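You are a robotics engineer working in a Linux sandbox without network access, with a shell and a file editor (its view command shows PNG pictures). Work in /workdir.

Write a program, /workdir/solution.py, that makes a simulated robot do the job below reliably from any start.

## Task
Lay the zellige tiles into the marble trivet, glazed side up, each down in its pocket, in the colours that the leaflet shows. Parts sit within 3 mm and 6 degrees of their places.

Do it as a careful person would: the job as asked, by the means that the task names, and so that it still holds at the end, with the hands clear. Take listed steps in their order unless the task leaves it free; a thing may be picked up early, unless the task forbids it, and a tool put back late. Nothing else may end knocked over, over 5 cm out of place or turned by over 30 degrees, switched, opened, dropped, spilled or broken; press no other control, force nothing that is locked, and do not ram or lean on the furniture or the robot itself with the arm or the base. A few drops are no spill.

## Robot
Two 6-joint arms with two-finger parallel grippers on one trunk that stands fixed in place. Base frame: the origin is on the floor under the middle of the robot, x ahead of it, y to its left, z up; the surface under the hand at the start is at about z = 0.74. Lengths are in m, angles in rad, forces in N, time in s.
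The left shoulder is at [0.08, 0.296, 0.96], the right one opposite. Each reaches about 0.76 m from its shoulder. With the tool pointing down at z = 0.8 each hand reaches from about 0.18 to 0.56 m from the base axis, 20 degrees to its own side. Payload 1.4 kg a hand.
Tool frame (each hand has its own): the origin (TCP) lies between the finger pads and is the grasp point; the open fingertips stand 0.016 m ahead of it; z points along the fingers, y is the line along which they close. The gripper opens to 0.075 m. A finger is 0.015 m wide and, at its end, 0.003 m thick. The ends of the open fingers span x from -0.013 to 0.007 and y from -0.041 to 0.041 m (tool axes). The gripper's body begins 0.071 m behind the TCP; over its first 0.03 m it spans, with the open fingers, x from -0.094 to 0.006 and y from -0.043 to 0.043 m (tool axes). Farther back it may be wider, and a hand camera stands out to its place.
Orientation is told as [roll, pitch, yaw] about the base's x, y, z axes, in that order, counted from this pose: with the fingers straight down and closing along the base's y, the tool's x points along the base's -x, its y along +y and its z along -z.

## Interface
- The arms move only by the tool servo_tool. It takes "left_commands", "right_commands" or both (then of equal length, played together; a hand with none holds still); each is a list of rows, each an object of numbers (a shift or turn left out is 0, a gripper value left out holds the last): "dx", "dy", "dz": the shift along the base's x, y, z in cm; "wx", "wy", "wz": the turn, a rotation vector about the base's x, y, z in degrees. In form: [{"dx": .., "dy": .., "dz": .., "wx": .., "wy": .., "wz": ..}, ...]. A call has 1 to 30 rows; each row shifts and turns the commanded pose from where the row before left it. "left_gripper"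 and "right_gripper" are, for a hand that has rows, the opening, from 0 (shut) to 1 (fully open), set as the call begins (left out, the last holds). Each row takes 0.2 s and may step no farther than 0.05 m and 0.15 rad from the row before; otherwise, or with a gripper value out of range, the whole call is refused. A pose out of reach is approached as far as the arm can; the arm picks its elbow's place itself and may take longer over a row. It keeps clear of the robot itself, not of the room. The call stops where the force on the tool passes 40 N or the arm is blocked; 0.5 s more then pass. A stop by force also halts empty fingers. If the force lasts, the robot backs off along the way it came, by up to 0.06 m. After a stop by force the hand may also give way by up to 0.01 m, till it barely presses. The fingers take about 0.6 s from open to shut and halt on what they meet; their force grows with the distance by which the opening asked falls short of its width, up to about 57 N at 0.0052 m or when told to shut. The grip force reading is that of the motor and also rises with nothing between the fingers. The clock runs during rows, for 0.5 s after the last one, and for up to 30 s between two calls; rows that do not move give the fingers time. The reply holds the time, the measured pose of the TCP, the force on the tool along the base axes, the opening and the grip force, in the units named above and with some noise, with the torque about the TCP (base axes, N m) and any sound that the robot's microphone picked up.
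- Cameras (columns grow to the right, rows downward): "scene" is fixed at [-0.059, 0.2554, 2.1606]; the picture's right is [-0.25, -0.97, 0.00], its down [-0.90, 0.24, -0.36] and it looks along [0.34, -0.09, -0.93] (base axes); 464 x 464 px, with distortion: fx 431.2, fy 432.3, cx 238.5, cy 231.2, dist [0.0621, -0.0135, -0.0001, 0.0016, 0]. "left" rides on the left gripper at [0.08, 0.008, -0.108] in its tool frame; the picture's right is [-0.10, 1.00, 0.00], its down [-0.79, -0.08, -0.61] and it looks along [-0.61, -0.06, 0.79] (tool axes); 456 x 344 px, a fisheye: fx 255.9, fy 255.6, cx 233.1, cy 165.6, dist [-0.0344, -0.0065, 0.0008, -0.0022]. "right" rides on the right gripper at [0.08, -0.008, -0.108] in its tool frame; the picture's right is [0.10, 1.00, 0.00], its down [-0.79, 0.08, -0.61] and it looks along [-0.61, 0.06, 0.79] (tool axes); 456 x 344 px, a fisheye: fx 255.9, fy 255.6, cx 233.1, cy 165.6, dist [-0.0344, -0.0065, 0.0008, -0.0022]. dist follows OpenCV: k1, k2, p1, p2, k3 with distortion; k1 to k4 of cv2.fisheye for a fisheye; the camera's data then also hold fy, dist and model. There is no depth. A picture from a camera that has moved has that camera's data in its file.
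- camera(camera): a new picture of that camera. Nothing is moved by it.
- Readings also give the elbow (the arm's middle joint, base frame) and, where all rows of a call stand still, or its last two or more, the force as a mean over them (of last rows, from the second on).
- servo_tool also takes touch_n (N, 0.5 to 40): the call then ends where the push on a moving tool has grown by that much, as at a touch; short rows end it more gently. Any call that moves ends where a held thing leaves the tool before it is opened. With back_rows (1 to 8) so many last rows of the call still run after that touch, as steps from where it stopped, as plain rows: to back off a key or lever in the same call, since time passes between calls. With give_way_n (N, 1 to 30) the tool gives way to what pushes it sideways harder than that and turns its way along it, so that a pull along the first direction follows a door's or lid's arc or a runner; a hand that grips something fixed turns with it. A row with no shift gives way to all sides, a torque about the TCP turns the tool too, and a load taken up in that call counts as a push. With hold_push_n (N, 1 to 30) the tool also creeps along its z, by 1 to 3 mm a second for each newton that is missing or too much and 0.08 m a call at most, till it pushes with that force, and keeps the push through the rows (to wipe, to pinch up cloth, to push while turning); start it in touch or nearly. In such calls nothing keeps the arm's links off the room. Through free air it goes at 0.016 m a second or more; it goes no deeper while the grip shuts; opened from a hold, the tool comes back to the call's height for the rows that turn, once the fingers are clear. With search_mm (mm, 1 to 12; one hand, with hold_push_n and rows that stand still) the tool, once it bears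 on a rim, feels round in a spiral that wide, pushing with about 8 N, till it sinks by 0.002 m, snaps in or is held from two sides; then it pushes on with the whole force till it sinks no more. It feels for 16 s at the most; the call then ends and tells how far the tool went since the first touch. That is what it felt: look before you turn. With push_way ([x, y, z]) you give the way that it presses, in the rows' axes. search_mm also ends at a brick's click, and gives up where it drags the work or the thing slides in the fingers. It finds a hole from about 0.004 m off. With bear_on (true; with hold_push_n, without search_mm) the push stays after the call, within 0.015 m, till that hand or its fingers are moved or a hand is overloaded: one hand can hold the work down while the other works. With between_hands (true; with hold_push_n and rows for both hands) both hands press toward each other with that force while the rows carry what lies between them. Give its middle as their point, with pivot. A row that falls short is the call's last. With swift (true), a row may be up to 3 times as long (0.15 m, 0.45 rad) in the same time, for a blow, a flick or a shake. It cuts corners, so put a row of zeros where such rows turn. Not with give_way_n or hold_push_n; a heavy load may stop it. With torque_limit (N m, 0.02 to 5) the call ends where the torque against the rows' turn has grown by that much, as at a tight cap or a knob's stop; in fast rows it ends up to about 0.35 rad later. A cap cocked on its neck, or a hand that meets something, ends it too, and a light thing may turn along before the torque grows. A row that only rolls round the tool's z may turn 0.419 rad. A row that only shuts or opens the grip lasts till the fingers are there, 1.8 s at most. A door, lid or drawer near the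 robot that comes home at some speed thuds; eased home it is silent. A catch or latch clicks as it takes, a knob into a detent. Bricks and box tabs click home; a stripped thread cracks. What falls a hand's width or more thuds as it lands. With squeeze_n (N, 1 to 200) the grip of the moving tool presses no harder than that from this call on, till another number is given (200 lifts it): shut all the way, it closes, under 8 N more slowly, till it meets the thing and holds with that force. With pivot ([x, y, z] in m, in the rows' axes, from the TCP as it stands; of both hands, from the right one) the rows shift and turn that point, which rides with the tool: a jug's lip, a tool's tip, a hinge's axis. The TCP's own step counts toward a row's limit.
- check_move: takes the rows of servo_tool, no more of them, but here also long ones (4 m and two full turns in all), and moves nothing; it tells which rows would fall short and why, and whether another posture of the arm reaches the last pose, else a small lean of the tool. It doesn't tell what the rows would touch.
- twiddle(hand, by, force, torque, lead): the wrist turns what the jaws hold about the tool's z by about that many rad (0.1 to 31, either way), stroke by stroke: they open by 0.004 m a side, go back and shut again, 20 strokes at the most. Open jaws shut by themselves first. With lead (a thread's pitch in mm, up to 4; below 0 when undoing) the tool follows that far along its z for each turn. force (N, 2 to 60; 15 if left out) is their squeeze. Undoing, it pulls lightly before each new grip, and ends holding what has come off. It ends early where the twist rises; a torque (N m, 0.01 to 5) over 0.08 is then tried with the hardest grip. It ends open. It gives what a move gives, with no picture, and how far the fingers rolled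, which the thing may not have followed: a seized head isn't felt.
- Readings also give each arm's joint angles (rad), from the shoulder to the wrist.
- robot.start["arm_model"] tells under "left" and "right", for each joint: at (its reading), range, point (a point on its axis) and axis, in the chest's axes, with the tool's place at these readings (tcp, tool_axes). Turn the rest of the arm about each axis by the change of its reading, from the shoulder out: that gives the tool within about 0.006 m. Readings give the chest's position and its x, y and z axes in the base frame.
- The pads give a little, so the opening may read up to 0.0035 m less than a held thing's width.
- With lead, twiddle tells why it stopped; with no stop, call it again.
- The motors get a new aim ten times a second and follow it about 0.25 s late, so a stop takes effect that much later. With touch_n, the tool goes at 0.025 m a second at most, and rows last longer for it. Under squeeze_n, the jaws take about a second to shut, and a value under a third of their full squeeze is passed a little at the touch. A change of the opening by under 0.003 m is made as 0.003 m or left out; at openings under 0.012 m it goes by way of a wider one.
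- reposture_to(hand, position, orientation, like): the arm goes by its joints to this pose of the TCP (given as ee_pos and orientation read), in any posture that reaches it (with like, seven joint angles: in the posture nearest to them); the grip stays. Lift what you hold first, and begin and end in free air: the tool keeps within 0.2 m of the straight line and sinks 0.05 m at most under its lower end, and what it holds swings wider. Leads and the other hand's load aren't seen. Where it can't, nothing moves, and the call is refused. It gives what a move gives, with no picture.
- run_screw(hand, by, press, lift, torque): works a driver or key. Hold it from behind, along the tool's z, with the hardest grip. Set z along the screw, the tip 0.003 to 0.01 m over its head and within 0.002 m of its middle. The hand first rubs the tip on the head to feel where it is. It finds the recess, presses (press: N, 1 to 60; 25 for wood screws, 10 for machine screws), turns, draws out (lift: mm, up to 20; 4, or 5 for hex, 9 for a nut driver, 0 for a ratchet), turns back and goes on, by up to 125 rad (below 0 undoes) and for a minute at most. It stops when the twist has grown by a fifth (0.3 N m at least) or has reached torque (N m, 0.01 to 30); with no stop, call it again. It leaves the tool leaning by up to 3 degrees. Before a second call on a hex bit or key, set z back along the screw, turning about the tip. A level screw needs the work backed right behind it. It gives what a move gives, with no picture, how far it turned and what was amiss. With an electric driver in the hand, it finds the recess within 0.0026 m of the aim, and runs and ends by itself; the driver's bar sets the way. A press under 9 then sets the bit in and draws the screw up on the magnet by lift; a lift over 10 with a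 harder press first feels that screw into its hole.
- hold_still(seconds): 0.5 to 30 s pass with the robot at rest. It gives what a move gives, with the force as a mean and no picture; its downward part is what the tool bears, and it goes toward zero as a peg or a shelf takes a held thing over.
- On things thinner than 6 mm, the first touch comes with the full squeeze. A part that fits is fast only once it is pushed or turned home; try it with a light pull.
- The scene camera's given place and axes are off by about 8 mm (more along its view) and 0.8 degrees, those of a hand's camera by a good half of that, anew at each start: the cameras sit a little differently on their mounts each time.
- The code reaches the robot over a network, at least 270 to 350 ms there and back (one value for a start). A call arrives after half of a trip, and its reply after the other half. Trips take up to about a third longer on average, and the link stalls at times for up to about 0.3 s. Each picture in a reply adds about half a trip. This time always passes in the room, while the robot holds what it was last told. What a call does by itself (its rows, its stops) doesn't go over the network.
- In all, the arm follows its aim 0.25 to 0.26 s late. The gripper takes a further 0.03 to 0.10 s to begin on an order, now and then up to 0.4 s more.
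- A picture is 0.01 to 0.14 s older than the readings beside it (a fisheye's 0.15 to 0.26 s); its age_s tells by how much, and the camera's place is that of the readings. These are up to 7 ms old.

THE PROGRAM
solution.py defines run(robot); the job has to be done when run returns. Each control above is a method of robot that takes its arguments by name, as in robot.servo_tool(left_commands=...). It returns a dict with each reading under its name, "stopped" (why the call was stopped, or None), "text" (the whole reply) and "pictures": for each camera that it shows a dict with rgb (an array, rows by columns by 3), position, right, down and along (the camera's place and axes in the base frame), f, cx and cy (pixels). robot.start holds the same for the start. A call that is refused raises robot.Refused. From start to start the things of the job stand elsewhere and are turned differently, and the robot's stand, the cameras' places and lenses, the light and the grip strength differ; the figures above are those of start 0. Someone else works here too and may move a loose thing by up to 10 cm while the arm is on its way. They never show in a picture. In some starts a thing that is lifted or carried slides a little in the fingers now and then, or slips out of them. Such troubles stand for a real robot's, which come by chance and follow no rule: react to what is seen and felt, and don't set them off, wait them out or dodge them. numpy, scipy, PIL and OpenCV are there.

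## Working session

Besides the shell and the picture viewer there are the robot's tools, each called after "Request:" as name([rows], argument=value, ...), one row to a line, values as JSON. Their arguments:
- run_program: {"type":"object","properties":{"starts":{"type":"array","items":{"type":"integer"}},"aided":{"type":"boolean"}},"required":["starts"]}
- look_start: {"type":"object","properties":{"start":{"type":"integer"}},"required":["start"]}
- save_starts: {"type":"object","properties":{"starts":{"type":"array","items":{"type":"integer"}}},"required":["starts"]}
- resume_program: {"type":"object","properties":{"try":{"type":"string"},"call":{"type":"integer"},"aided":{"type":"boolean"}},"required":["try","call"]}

Start 0 reads:
time: 0.0
left_ee_pos: [0.3109, 0.2458, 1.0033]
left_orientation: [0.0, -0.007, -0.009]
left_contact_force: [0.2, 0.4, -0.1]
left_torque: [-0.02, 0.04, -0.03]
left_width: 0.075
left_finger_force: 0.1
left_joint angles: [0.183, 0.101, 0.0, 1.625, 1.407, 1.573, 0.176]
left_elbow: [0.1062, 0.2909, 1.223]
right_ee_pos: [0.2901, -0.4099, 0.9591]
right_orientation: [-0.004, 0.013, -0.009]
right_contact_force: [0.6, -0.4, 0.3]
right_torque: [-0.03, -0.01, -0.01]
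right_width: 0.075
right_finger_force: 0.0
right_joint angles: [-0.377, 0.103, 0.0, 1.803, 1.246, 1.578, -0.37]
right_elbow: [0.1039, -0.3168, 1.223]
chest position: [0.0001, -0.0, 0.9601]
chest axes: [[1.0, -0.0004, 0.0], [0.0004, 1.0, 0.0], [0.0, 0.0, 1.0]]
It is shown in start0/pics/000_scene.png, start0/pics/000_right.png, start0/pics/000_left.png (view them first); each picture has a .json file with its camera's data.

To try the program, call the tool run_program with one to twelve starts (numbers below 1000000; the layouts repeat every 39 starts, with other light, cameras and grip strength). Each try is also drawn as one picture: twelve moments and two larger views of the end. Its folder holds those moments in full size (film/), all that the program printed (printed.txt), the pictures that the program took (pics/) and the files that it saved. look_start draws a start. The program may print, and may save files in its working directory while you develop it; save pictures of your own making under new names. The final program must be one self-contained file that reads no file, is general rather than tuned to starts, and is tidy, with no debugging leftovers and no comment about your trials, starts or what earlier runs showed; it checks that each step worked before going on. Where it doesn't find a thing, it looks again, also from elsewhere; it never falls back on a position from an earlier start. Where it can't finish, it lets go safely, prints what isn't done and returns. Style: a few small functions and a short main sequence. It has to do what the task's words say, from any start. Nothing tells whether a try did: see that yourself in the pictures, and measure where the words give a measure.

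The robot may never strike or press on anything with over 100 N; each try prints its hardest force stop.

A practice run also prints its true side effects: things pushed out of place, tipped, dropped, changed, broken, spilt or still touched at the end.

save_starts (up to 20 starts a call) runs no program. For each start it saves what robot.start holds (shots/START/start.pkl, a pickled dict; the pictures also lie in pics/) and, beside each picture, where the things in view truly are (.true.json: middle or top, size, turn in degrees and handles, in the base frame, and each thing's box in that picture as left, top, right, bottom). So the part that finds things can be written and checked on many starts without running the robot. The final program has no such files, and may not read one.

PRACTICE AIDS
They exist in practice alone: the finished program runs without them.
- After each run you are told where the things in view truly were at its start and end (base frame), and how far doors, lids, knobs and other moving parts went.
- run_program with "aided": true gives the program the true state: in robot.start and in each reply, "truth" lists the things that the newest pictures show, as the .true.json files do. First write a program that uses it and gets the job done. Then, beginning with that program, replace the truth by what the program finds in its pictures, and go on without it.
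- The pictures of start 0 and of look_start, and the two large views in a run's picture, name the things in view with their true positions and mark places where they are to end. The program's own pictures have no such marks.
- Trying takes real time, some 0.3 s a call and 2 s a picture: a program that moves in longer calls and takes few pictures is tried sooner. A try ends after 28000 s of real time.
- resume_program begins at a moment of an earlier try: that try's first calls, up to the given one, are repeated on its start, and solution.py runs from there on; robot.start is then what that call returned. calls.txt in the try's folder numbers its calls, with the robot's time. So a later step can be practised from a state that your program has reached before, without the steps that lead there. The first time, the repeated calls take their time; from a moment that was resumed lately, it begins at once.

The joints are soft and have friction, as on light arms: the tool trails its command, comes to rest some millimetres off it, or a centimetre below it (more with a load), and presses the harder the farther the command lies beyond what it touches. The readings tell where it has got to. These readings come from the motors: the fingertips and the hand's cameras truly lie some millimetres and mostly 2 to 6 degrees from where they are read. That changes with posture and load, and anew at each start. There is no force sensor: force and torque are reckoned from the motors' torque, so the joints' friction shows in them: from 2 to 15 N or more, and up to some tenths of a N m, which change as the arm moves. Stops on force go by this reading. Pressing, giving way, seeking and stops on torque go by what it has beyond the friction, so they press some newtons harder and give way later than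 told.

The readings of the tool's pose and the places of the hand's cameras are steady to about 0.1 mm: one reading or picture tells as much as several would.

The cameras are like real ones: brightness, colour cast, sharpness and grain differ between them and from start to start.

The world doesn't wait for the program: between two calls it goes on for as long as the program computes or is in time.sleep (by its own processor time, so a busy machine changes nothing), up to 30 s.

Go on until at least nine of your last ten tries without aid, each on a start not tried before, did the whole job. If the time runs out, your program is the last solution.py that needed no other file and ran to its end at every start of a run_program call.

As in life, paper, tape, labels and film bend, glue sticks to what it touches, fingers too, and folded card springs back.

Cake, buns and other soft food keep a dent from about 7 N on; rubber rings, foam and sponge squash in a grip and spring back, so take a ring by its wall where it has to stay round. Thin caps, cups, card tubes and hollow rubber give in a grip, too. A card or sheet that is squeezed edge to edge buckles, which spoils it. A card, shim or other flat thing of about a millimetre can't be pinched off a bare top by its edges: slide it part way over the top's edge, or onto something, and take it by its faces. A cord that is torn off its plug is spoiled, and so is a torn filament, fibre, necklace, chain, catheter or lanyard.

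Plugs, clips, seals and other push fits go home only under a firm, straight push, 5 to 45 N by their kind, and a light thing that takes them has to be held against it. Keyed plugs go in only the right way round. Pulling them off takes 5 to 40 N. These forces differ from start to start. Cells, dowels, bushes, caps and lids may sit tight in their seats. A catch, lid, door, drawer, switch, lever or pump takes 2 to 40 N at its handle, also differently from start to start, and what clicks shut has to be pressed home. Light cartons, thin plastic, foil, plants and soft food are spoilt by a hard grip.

```bash
cd /workdir; ls -laR . | head -50; cat start0/pics/*.json; nproc; python3 -c "import cv2, numpy, scipy; print(cv2.__version__, numpy.__version__, scipy.__version__)"
```

```text
.:
total 16
drwxr-xr-x  4 agent agent 4096 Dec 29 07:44 .
drwxr-xr-x 22 root  root  4096 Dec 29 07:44 ..
drwxr-xr-x  2 agent agent 4096 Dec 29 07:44 pics
drwxr-xr-x  3 agent agent 4096 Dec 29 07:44 start0

./pics:
total 8
drwxr-xr-x 2 agent agent 4096 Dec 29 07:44 .
drwxr-xr-x 4 agent agent 4096 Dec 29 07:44 ..

./start0:
total 12
drwxr-xr-x 3 agent agent 4096 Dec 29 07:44 .
drwxr-xr-x 4 agent agent 4096 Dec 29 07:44 ..
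drwxr-xr-x 2 agent agent 4096 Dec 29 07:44 pics

./start0/pics:
total 864
drwxr-xr-x 2 agent agent   4096 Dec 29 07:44 .
drwxr-xr-x 3 agent agent   4096 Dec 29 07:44 ..
-rw-r--r-- 1 agent agent    277 Jan  1  1970 000_left.json
-rw-r--r-- 1 agent agent 266723 Jan  1  1970 000_left.png
-rw-r--r-- 1 agent agent    277 Jan  1  1970 000_right.json
-rw-r--r-- 1 agent agent 254488 Jan  1  1970 000_right.png
-rw-r--r-- 1 agent agent    277 Jan  1  1970 000_scene.json
-rw-r--r-- 1 agent agent 333489 Jan  1  1970 000_scene.png
{"position": [0.2302, 0.2537, 1.1099], "right": [0.1045, 0.9945, 0.0026], "down": [0.7816, -0.0837, 0.6181], "along": [0.6148, -0.0626, -0.7861], "f": 255.9, "cx": 233.1, "cy": 165.6, "fy": 255.6, "dist": [-0.0344, -0.0065, 0.0008, -0.0022], "model": "fisheye", "age_s": 0.208}{"position": [0.2124, -0.4164, 1.0687], "right": [-0.0899, 0.9959, -0.001], "down": [0.7951, 0.0724, 0.6022], "along": [0.5997, 0.0534, -0.7984], "f": 255.9, "cx": 233.1, "cy": 165.6, "fy": 255.6, "dist": [-0.0344, -0.0065, 0.0008, -0.0022], "model": "fisheye", "age_s": 0.198}{"position": [-0.059, 0.2554, 2.1606], "right": [-0.254, -0.9672, 0.0], "down": [-0.9039, 0.2374, -0.3559], "along": [0.3442, -0.0904, -0.9345], "f": 431.2, "cx": 238.5, "cy": 231.2, "fy": 432.3, "dist": [0.0621, -0.0135, -0.0001, 0.0016, 0], "model": "radial", "age_s": 0.093}2
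4.12.0 2.3.5 1.16.1
```

View /workdir/start0/pics/000_scene.png

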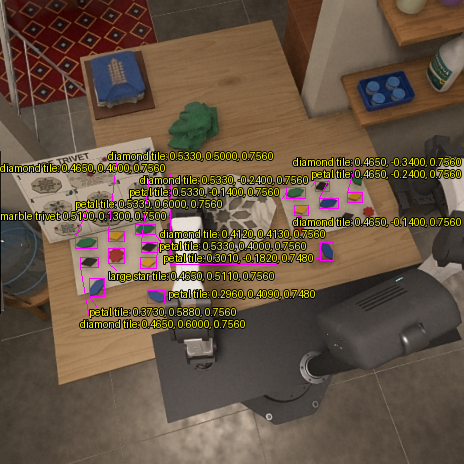

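View /workdir/start0/pics/000_right.png

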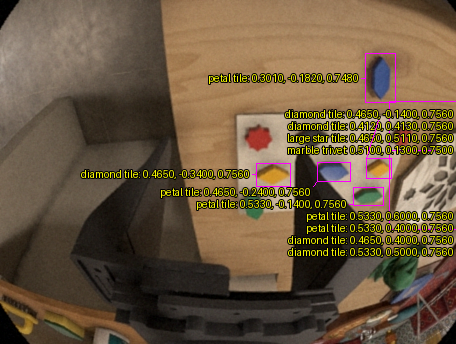

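View /workdir/start0/pics/000_left.png

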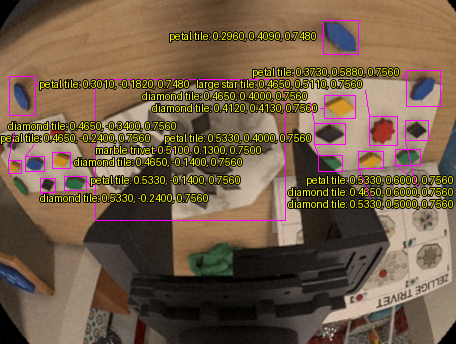

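Request:
save_starts(starts=[0,1,2,3,4,5,6,7,8,9,10,11,12,13,14,15,16,17,18,19])

```text
shots/0: start.pkl, pics/000_scene.true.json, pics/000_right.true.json, pics/000_left.true.json
shots/1: start.pkl, pics/000_scene.true.json, pics/000_right.true.json, pics/000_left.true.json
shots/2: start.pkl, pics/000_scene.true.json, pics/000_right.true.json, pics/000_left.true.json
shots/3: start.pkl, pics/000_scene.true.json, pics/000_right.true.json, pics/000_left.true.json
shots/4: start.pkl, pics/000_scene.true.json, pics/000_right.true.json, pics/000_left.true.json
shots/5: start.pkl, pics/000_scene.true.json, pics/000_right.true.json, pics/000_left.true.json
shots/6: start.pkl, pics/000_scene.true.json, pics/000_right.true.json, pics/000_left.true.json
shots/7: start.pkl, pics/000_scene.true.json, pics/000_right.true.json, pics/000_left.true.json
shots/8: start.pkl, pics/000_scene.true.json, pics/000_right.true.json, pics/000_left.true.json
shots/9: start.pkl, pics/000_scene.true.json, pics/000_right.true.json, pics/000_left.true.json
shots/10: start.pkl, pics/000_scene.true.json, pics/000_right.true.json, pics/000_left.true.json
shots/11: start.pkl, pics/000_scene.true.json, pics/000_right.true.json, pics/000_left.true.json
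shots/12: start.pkl, pics/000_scene.true.json, pics/000_right.true.json, pics/000_left.true.json
shots/13: start.pkl, pics/000_scene.true.json, pics/000_right.true.json, pics/000_left.true.json
shots/14: start.pkl, pics/000_scene.true.json, pics/000_right.true.json, pics/000_left.true.json
shots/15: start.pkl, pics/000_scene.true.json, pics/000_right.true.json, pics/000_left.true.json
shots/16: start.pkl, pics/000_scene.true.json, pics/000_right.true.json, pics/000_left.true.json
shots/17: start.pkl, pics/000_scene.true.json, pics/000_right.true.json, pics/000_left.true.json
shots/18: start.pkl, pics/000_scene.true.json, pics/000_right.true.json, pics/000_left.true.json
shots/19: start.pkl, pics/000_scene.true.json, pics/000_right.true.json, pics/000_left.true.json
```

Request:
save_starts(starts=[20,21,22,23,24,25,26,27,28,29,30,31,32,33,34,35,36,37,38])

```text
shots/20: start.pkl, pics/000_scene.true.json, pics/000_right.true.json, pics/000_left.true.json
shots/21: start.pkl, pics/000_scene.true.json, pics/000_right.true.json, pics/000_left.true.json
shots/22: start.pkl, pics/000_scene.true.json, pics/000_right.true.json, pics/000_left.true.json
shots/23: start.pkl, pics/000_scene.true.json, pics/000_right.true.json, pics/000_left.true.json
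shots/24: start.pkl, pics/000_scene.true.json, pics/000_right.true.json, pics/000_left.true.json
shots/25: start.pkl, pics/000_scene.true.json, pics/000_right.true.json, pics/000_left.true.json
shots/26: start.pkl, pics/000_scene.true.json, pics/000_right.true.json, pics/000_left.true.json
shots/27: start.pkl, pics/000_scene.true.json, pics/000_right.true.json, pics/000_left.true.json
shots/28: start.pkl, pics/000_scene.true.json, pics/000_right.true.json, pics/000_left.true.json
shots/29: start.pkl, pics/000_scene.true.json, pics/000_right.true.json, pics/000_left.true.json
shots/30: start.pkl, pics/000_scene.true.json, pics/000_right.true.json, pics/000_left.true.json
shots/31: start.pkl, pics/000_scene.true.json, pics/000_right.true.json, pics/000_left.true.json
shots/32: start.pkl, pics/000_scene.true.json, pics/000_right.true.json, pics/000_left.true.json
shots/33: start.pkl, pics/000_scene.true.json, pics/000_right.true.json, pics/000_left.true.json
shots/34: start.pkl, pics/000_scene.true.json, pics/000_right.true.json, pics/000_left.true.json
shots/35: start.pkl, pics/000_scene.true.json, pics/000_right.true.json, pics/000_left.true.json
shots/36: start.pkl, pics/000_scene.true.json, pics/000_right.true.json, pics/000_left.true.json
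shots/37: start.pkl, pics/000_scene.true.json, pics/000_right.true.json, pics/000_left.true.json
shots/38: start.pkl, pics/000_scene.true.json, pics/000_right.true.json, pics/000_left.true.json
```

```bash
cd /workdir; ls shots/0 shots/0/pics; cat shots/0/pics/000_scene.true.json; python3 -c "
import pickle
d=pickle.load(open('shots/0/start.pkl','rb'))
for k,v in d.items():
    if k=='pictures':
        for c,p in v.items(): print(c,{a:(b if a!='rgb' else b.shape) for a,b in p.items()})
    else: print(k,repr(v))
"
```

```text
shots/0:
pics
start.pkl

shots/0/pics:
000_left.json
000_left.png
000_left.true.json
000_right.json
000_right.png
000_right.true.json
000_scene.json
000_scene.png
000_scene.true.json
{"time_s": 0.0, "things": [{"name": "marble trivet", "centre": [0.51, 0.13, 0.75], "size": [0.37, 0.276, 0.02], "yaw": -78.0, "tilt": 0, "foot_top_z": [0.74, 0.76], "box": [170, 173, 277, 264]}, {"name": "large star tile", "centre": [0.465, 0.511, 0.756], "size": [0.054, 0.054, 0.017], "yaw": 96.0, "tilt": 0, "foot_top_z": [0.748, 0.765], "box": [108, 248, 124, 263]}, {"name": "petal tile", "centre": [0.373, 0.588, 0.756], "size": [0.068, 0.03, 0.017], "yaw": -47.0, "tilt": 0, "foot_top_z": [0.748, 0.765], "box": [89, 278, 104, 296]}, {"name": "diamond tile", "centre": [0.412, 0.413, 0.756], "size": [0.054, 0.034, 0.017], "yaw": -95.0, "tilt": 0, "foot_top_z": [0.748, 0.765], "box": [140, 257, 156, 268]}, {"name": "petal tile", "centre": [0.533, 0.6, 0.756], "size": [0.068, 0.03, 0.017], "yaw": -90.0, "tilt": 0, "foot_top_z": [0.748, 0.765], "box": [75, 237, 97, 248]}, {"name": "diamond tile", "centre": [0.533, -0.24, 0.756], "size": [0.054, 0.034, 0.017], "yaw": -87.0, "tilt": 0, "foot_top_z": [0.748, 0.765], "box": [315, 181, 329, 191]}, {"name": "petal tile", "centre":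 [0.296, 0.409, 0.748], "size": [0.068, 0.03, 0.017], "yaw": 50.0, "tilt": 0, "foot_top_z": [0.74, 0.757], "box": [147, 290, 164, 303]}, {"name": "diamond tile", "centre": [0.465, -0.14, 0.756], "size": [0.054, 0.034, 0.017], "yaw": -87.0, "tilt": 0, "foot_top_z": [0.748, 0.765], "box": [294, 205, 308, 215]}, {"name": "petal tile", "centre": [0.533, 0.4, 0.756], "size": [0.068, 0.03, 0.017], "yaw": -93.0, "tilt": 0, "foot_top_z": [0.748, 0.765], "box": [135, 224, 155, 234]}, {"name": "diamond tile", "centre": [0.465, 0.6, 0.756], "size": [0.054, 0.034, 0.017], "yaw": -87.0, "tilt": 0, "foot_top_z": [0.748, 0.765], "box": [80, 257, 98, 267]}, {"name": "petal tile", "centre": [0.465, -0.24, 0.756], "size": [0.068, 0.03, 0.017], "yaw": -93.0, "tilt": 0, "foot_top_z": [0.748, 0.765], "box": [319, 198, 338, 208]}, {"name": "diamond tile", "centre": [0.465, -0.34, 0.756], "size": [0.054, 0.034, 0.017], "yaw": -90.0, "tilt": 0, "foot_top_z": [0.748, 0.765], "box": [347, 192, 362, 202]}, {"name": "petal tile", "centre": [0.533, -0.14, 0.756], "size": [0.068, 0.03, 0.017], "yaw": -90.0, "tilt": 0, "foot_top_z": [0.748, 0.765], "box": [286, 187, 305, 198]}, {"name": "diamond tile", "centre": [0.465, 0.4, 0.756], "size": [0.054, 0.034, 0.017], "yaw": -90.0, "tilt": 0, "foot_top_z": [0.748, 0.765], "box": [141, 242, 157, 252]}, {"name": "petal tile", "centre": [0.301, -0.182, 0.748], "size": [0.068, 0.03, 0.017], "yaw": -171.0, "tilt": 0, "foot_top_z": [0.74, 0.757], "box": [320, 242, 333, 260]}, {"name": "diamond tile", "centre": [0.533, 0.5, 0.756], "size": [0.054, 0.034, 0.017], "yaw": -87.0, "tilt": 0, "foot_top_z": [0.748, 0.765], "box": [108, 231, 124, 241]}]}stopped None
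text 'time: 0.0\nleft_ee_pos: [0.3109, 0.2458, 1.0033]\nleft_orientation: [0.0, -0.007, -0.009]\nleft_contact_force: [0.2, 0.4, -0.1]\nleft_torque: [-0.02, 0.04, -0.03]\nleft_width: 0.075\nleft_finger_force: 0.1\nleft_joint angles: [0.183, 0.101, 0.0, 1.625, 1.407, 1.573, 0.176]\nleft_elbow: [0.1062, 0.2909, 1.223]\nright_ee_pos: [0.2901, -0.4099, 0.9591]\nright_orientation: [-0.004, 0.013, -0.009]\nright_contact_force: [0.6, -0.4, 0.3]\nright_torque: [-0.03, -0.01, -0.01]\nright_width: 0.075\nright_finger_force: 0.0\nright_joint angles: [-0.377, 0.103, 0.0, 1.803, 1.246, 1.578, -0.37]\nright_elbow: [0.1039, -0.3168, 1.223]\nchest position: [0.0001, -0.0, 0.9601]\nchest axes: [[1.0, -0.0004, 0.0], [0.0004, 1.0, 0.0], [0.0, 0.0, 1.0]]'
time 0.0
left_ee_pos [0.3109, 0.2458, 1.0033]
left_orientation [0.0, -0.007, -0.009]
left_contact_force [0.2, 0.4, -0.1]
left_torque [-0.02, 0.04, -0.03]
left_width 0.075
left_finger_force 0.1
left_joint angles [0.183, 0.101, 0.0, 1.625, 1.407, 1.573, 0.176]
left_elbow [0.1062, 0.2909, 1.223]
right_ee_pos [0.2901, -0.4099, 0.9591]
right_orientation [-0.004, 0.013, -0.009]
right_contact_force [0.6, -0.4, 0.3]
right_torque [-0.03, -0.01, -0.01]
right_width 0.075
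right_finger_force 0.0
right_joint angles [-0.377, 0.103, 0.0, 1.803, 1.246, 1.578, -0.37]
right_elbow [0.1039, -0.3168, 1.223]
chest position [0.0001, -0.0, 0.9601]
chest axes [[1.0, -0.0004, 0.0], [0.0004, 1.0, 0.0], [0.0, 0.0, 1.0]]
scene {'position': array([-0.059 ,  0.2554,  2.1606]), 'right': array([-0.254 , -0.9672,  0.    ]), 'down': array([-0.9039,  0.2374, -0.3559]), 'along': array([ 0.3442, -0.0904, -0.9345]), 'f': 431.2, 'cx': 238.5, 'cy': 231.2, 'fy': 432.3, 'dist': array([ 0.0621, -0.0135, -0.0001,  0.0016,  0.    ]), 'model': 'radial', 'age_s': 0.093, 'rgb': (464, 464, 3)}
right {'position': array([ 0.2124, -0.4164,  1.0687]), 'right': array([-0.0899,  0.9959, -0.001 ]), 'down': array([0.7951, 0.0724, 0.6022]), 'along': array([ 0.5997,  0.0534, -0.7984]), 'f': 255.9, 'cx': 233.1, 'cy': 165.6, 'fy': 255.6, 'dist': array([-0.0344, -0.0065,  0.0008, -0.0022]), 'model': 'fisheye', 'age_s': 0.198, 'rgb': (344, 456, 3)}
left {'position': array([0.2302, 0.2537, 1.1099]), 'right': array([0.1045, 0.9945, 0.0026]), 'down': array([ 0.7816, -0.0837,  0.6181]), 'along': array([ 0.6148, -0.0626, -0.7861]), 'f': 255.9, 'cx': 233.1, 'cy': 165.6, 'fy': 255.6, 'dist': array([-0.0344, -0.0065,  0.0008, -0.0022]), 'model': 'fisheye', 'age_s': 0.208, 'rgb': (344, 456, 3)}
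arm_model {'left': {'at': [0.18309, 0.10193, 0.0, 1.6256, 1.40691, 1.57254, 0.17558], 'range': [[-2.58309, 3.01942], [-1.53589, 2.05949], [0.0, 0.0], [0.03491, 3.05433], [-1.53589, 1.53589], [0.03491, 3.10669], [-2.05949, 2.05949]], 'point': [[0.06, 0.3, -0.0409], [0.0797, 0.2963, 0.0], [0.0797, 0.2963, 0.0], [0.1061, 0.2914, 0.2626], [0.3532, 0.2457, 0.2837], [0.3926, 0.2384, 0.21], [0.354, 0.2456, 0.1744]], 'axis': [[0.0, 0.0, -1.0], [0.1821, 0.9833, 0.0], [0.0, 0.0, 0.0], [0.1821, 0.9833, 0.0], [0.1821, 0.9833, 0.0], [0.9833, -0.1821, 0.0073], [-0.0075, -0.0005, 1.0]], 'slides': [False, False, False, False, False, False, False], 'tcp': [0.311, 0.246, 0.0431], 'tool_axes': [[-0.9999, 0.0076, -0.0075], [0.0076, 1.0, 0.0005], [0.0075, 0.0005, -1.0]]}, 'right': {'at': [-0.37751, 0.1028, 0.0, 1.80258, 1.24669, 1.57848, -0.36931], 'range': [[-2.58309, 3.01942], [-1.53589, 2.05949], [0.0, 0.0], [0.03491, 3.05433], [-1.53589, 1.53589], [0.03491, 3.10669], [-2.05949, 2.05949]], 'point': [[0.06, -0.3, -0.0409], [0.0786, -0.3073, 0.0], [0.0786, -0.3073, 0.0], [0.1038, -0.3173, 0.2626], [0.3372, -0.4099, 0.2388], [0.3732, -0.4242, 0.1644], [0.336, -0.4097, 0.1295]], 'axis': [[0.0, 0.0, 1.0], [0.3685, 0.9296, 0.0], [0.0, 0.0, 0.0], [0.3685, 0.9296, 0.0], [0.3685, 0.9296, 0.0], [-0.9296, 0.3685, 0.0106], [-0.0128, -0.0033, -0.9999]], 'slides': [False, False, False, False, False, False, False], 'tcp': [0.2904, -0.4098, -0.0009], 'tool_axes': [[-0.9999, 0.0081, 0.0127], [0.0081, 1.0, -0.0034], [-0.0128, -0.0033, -0.9999]]}}
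```

```bash
cd /workdir; mkdir -p v; python3 -c "
import cv2, numpy as np
for s in [0,1,2,3]:
    a=cv2.imread(f'shots/{s}/pics/000_scene.png'); l=cv2.imread(f'shots/{s}/pics/000_left.png'); r=cv2.imread(f'shots/{s}/pics/000_right.png')
    print(a.shape,l.shape)
    cv2.imwrite(f'v/s{s}.png',cv2.resize(a,None,fx=3,fy=3,interpolation=cv2.INTER_CUBIC))
    cv2.imwrite(f'v/h{s}.png',cv2.resize(np.hstack([l,r]),None,fx=2,fy=2,interpolation=cv2.INTER_CUBIC))
"
```

```text
(464, 464, 3) (344, 456, 3)
(464, 464, 3) (344, 456, 3)
(464, 464, 3) (344, 456, 3)
(464, 464, 3) (344, 456, 3)
```

View /workdir/v/s0.png

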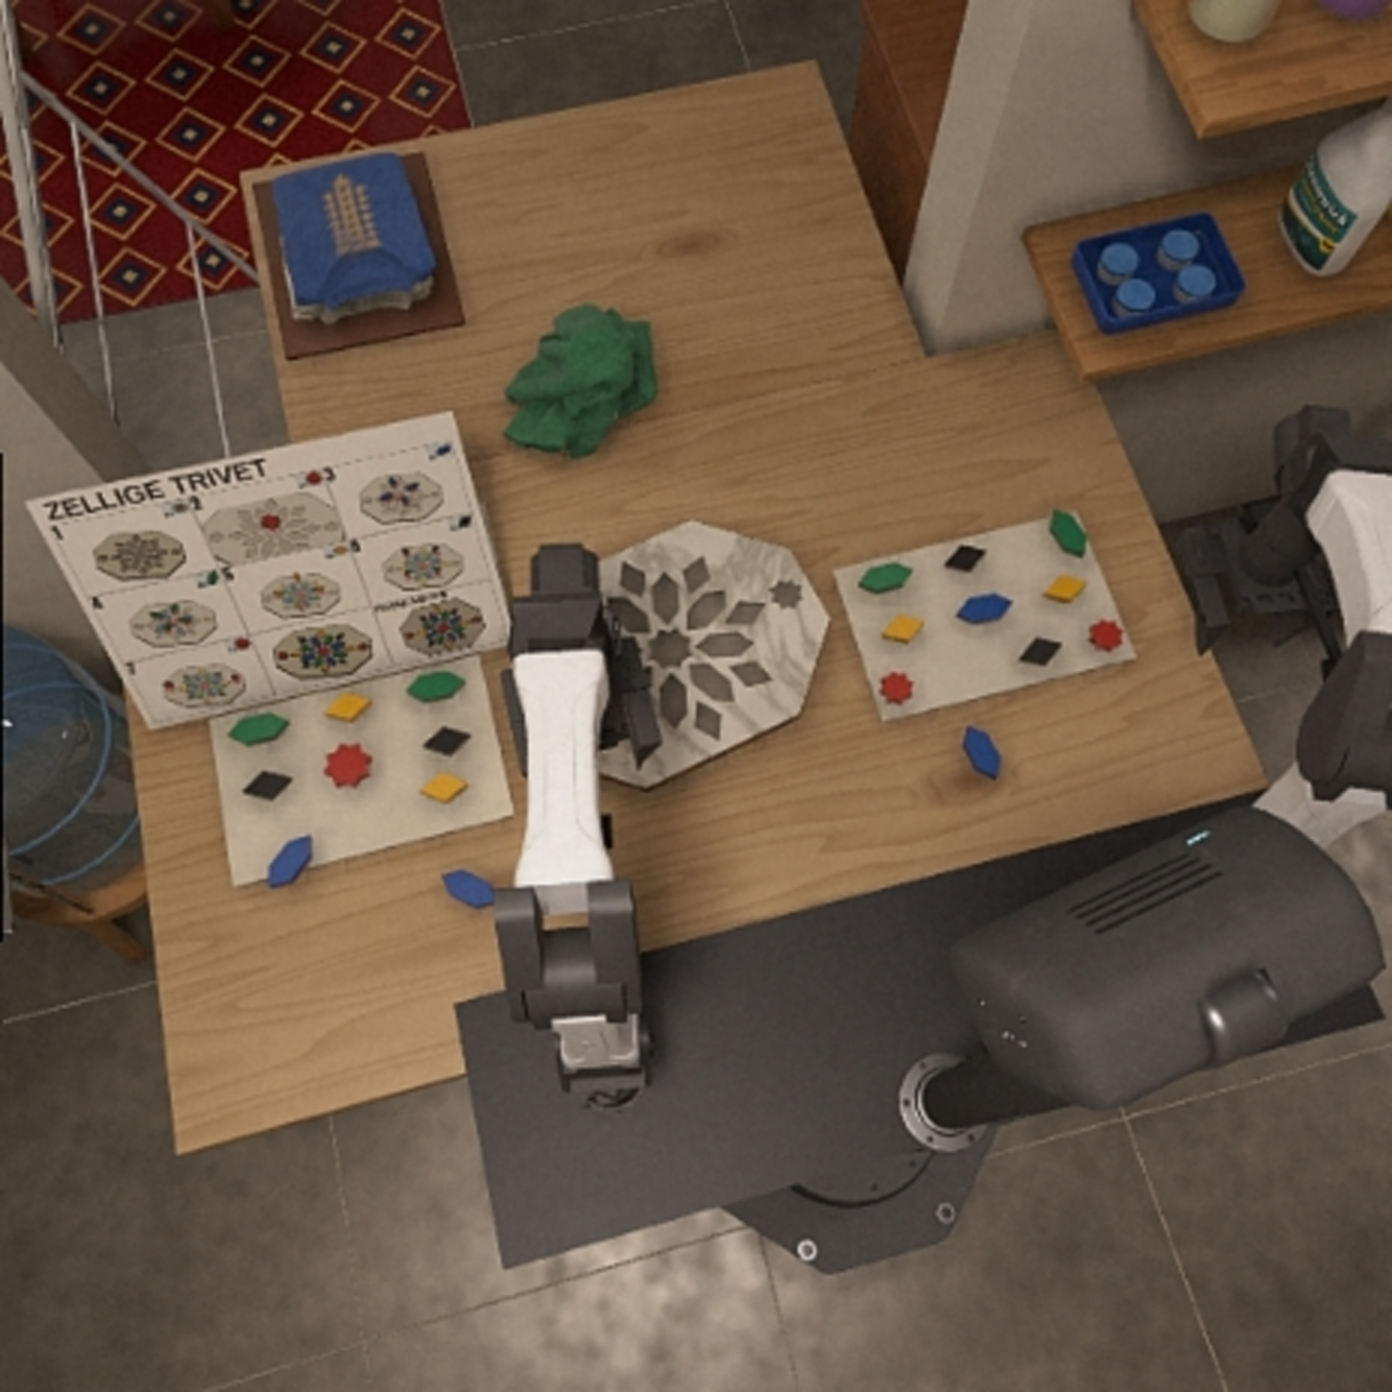

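View /workdir/v/h0.png

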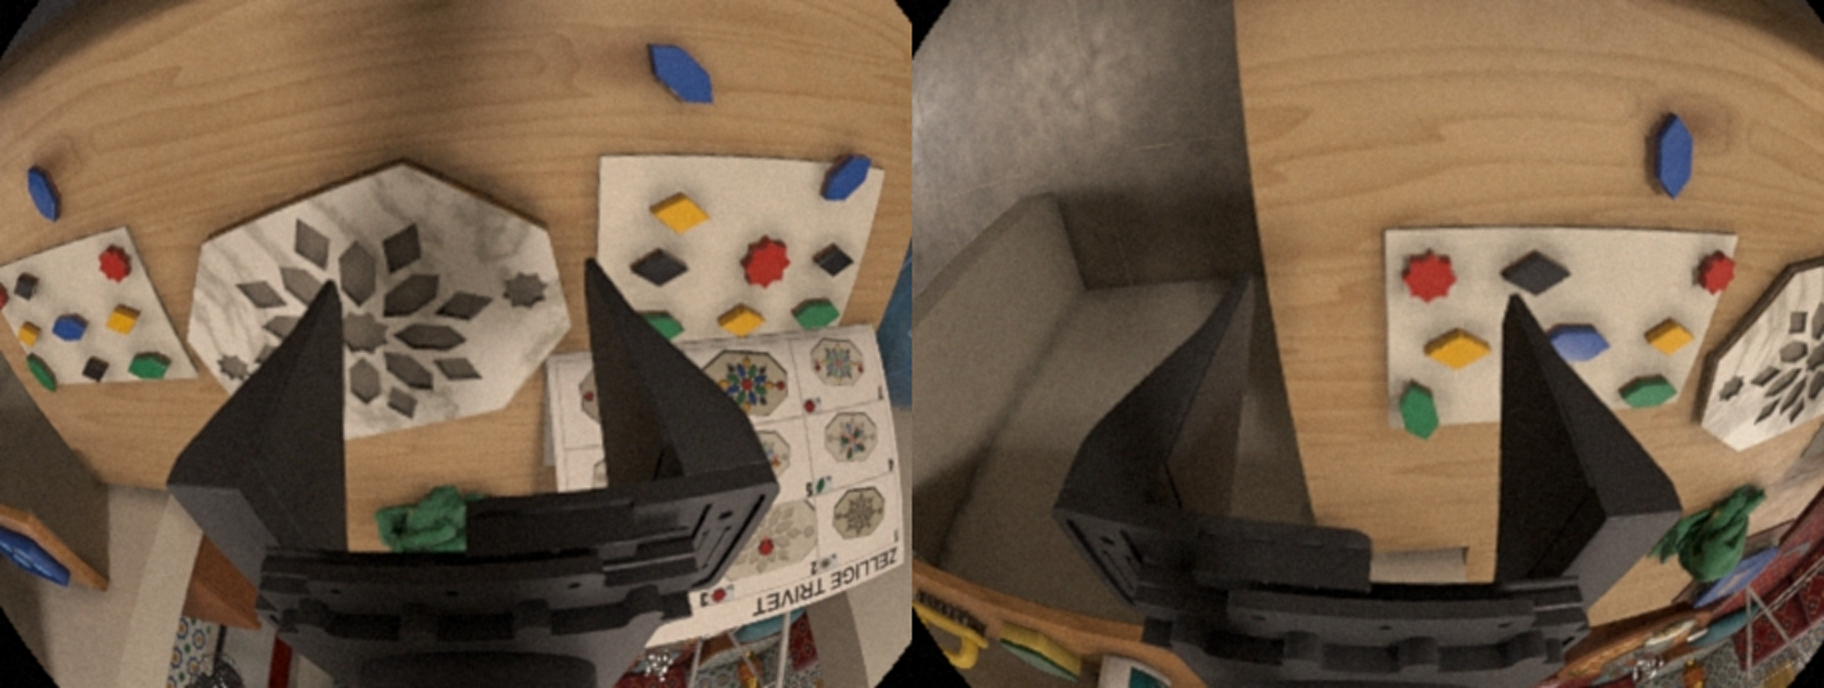

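```bash
cd /workdir; python3 -c "
import cv2, numpy as np
for g in range(7):
    ims=[]
    for s in range(g*6,g*6+6):
        s=min(s,38)
        a=cv2.imread(f'shots/{s}/pics/000_scene.png')
        a=cv2.resize(a,(660,660),interpolation=cv2.INTER_CUBIC)
        cv2.putText(a,str(s),(5,30),0,1,(0,255,255),2)
        ims.append(a)
    cv2.imwrite(f'v/g{g}.png',np.vstack([np.hstack(ims[:3]),np.hstack(ims[3:])]))
"
```

```text
(no output)
```

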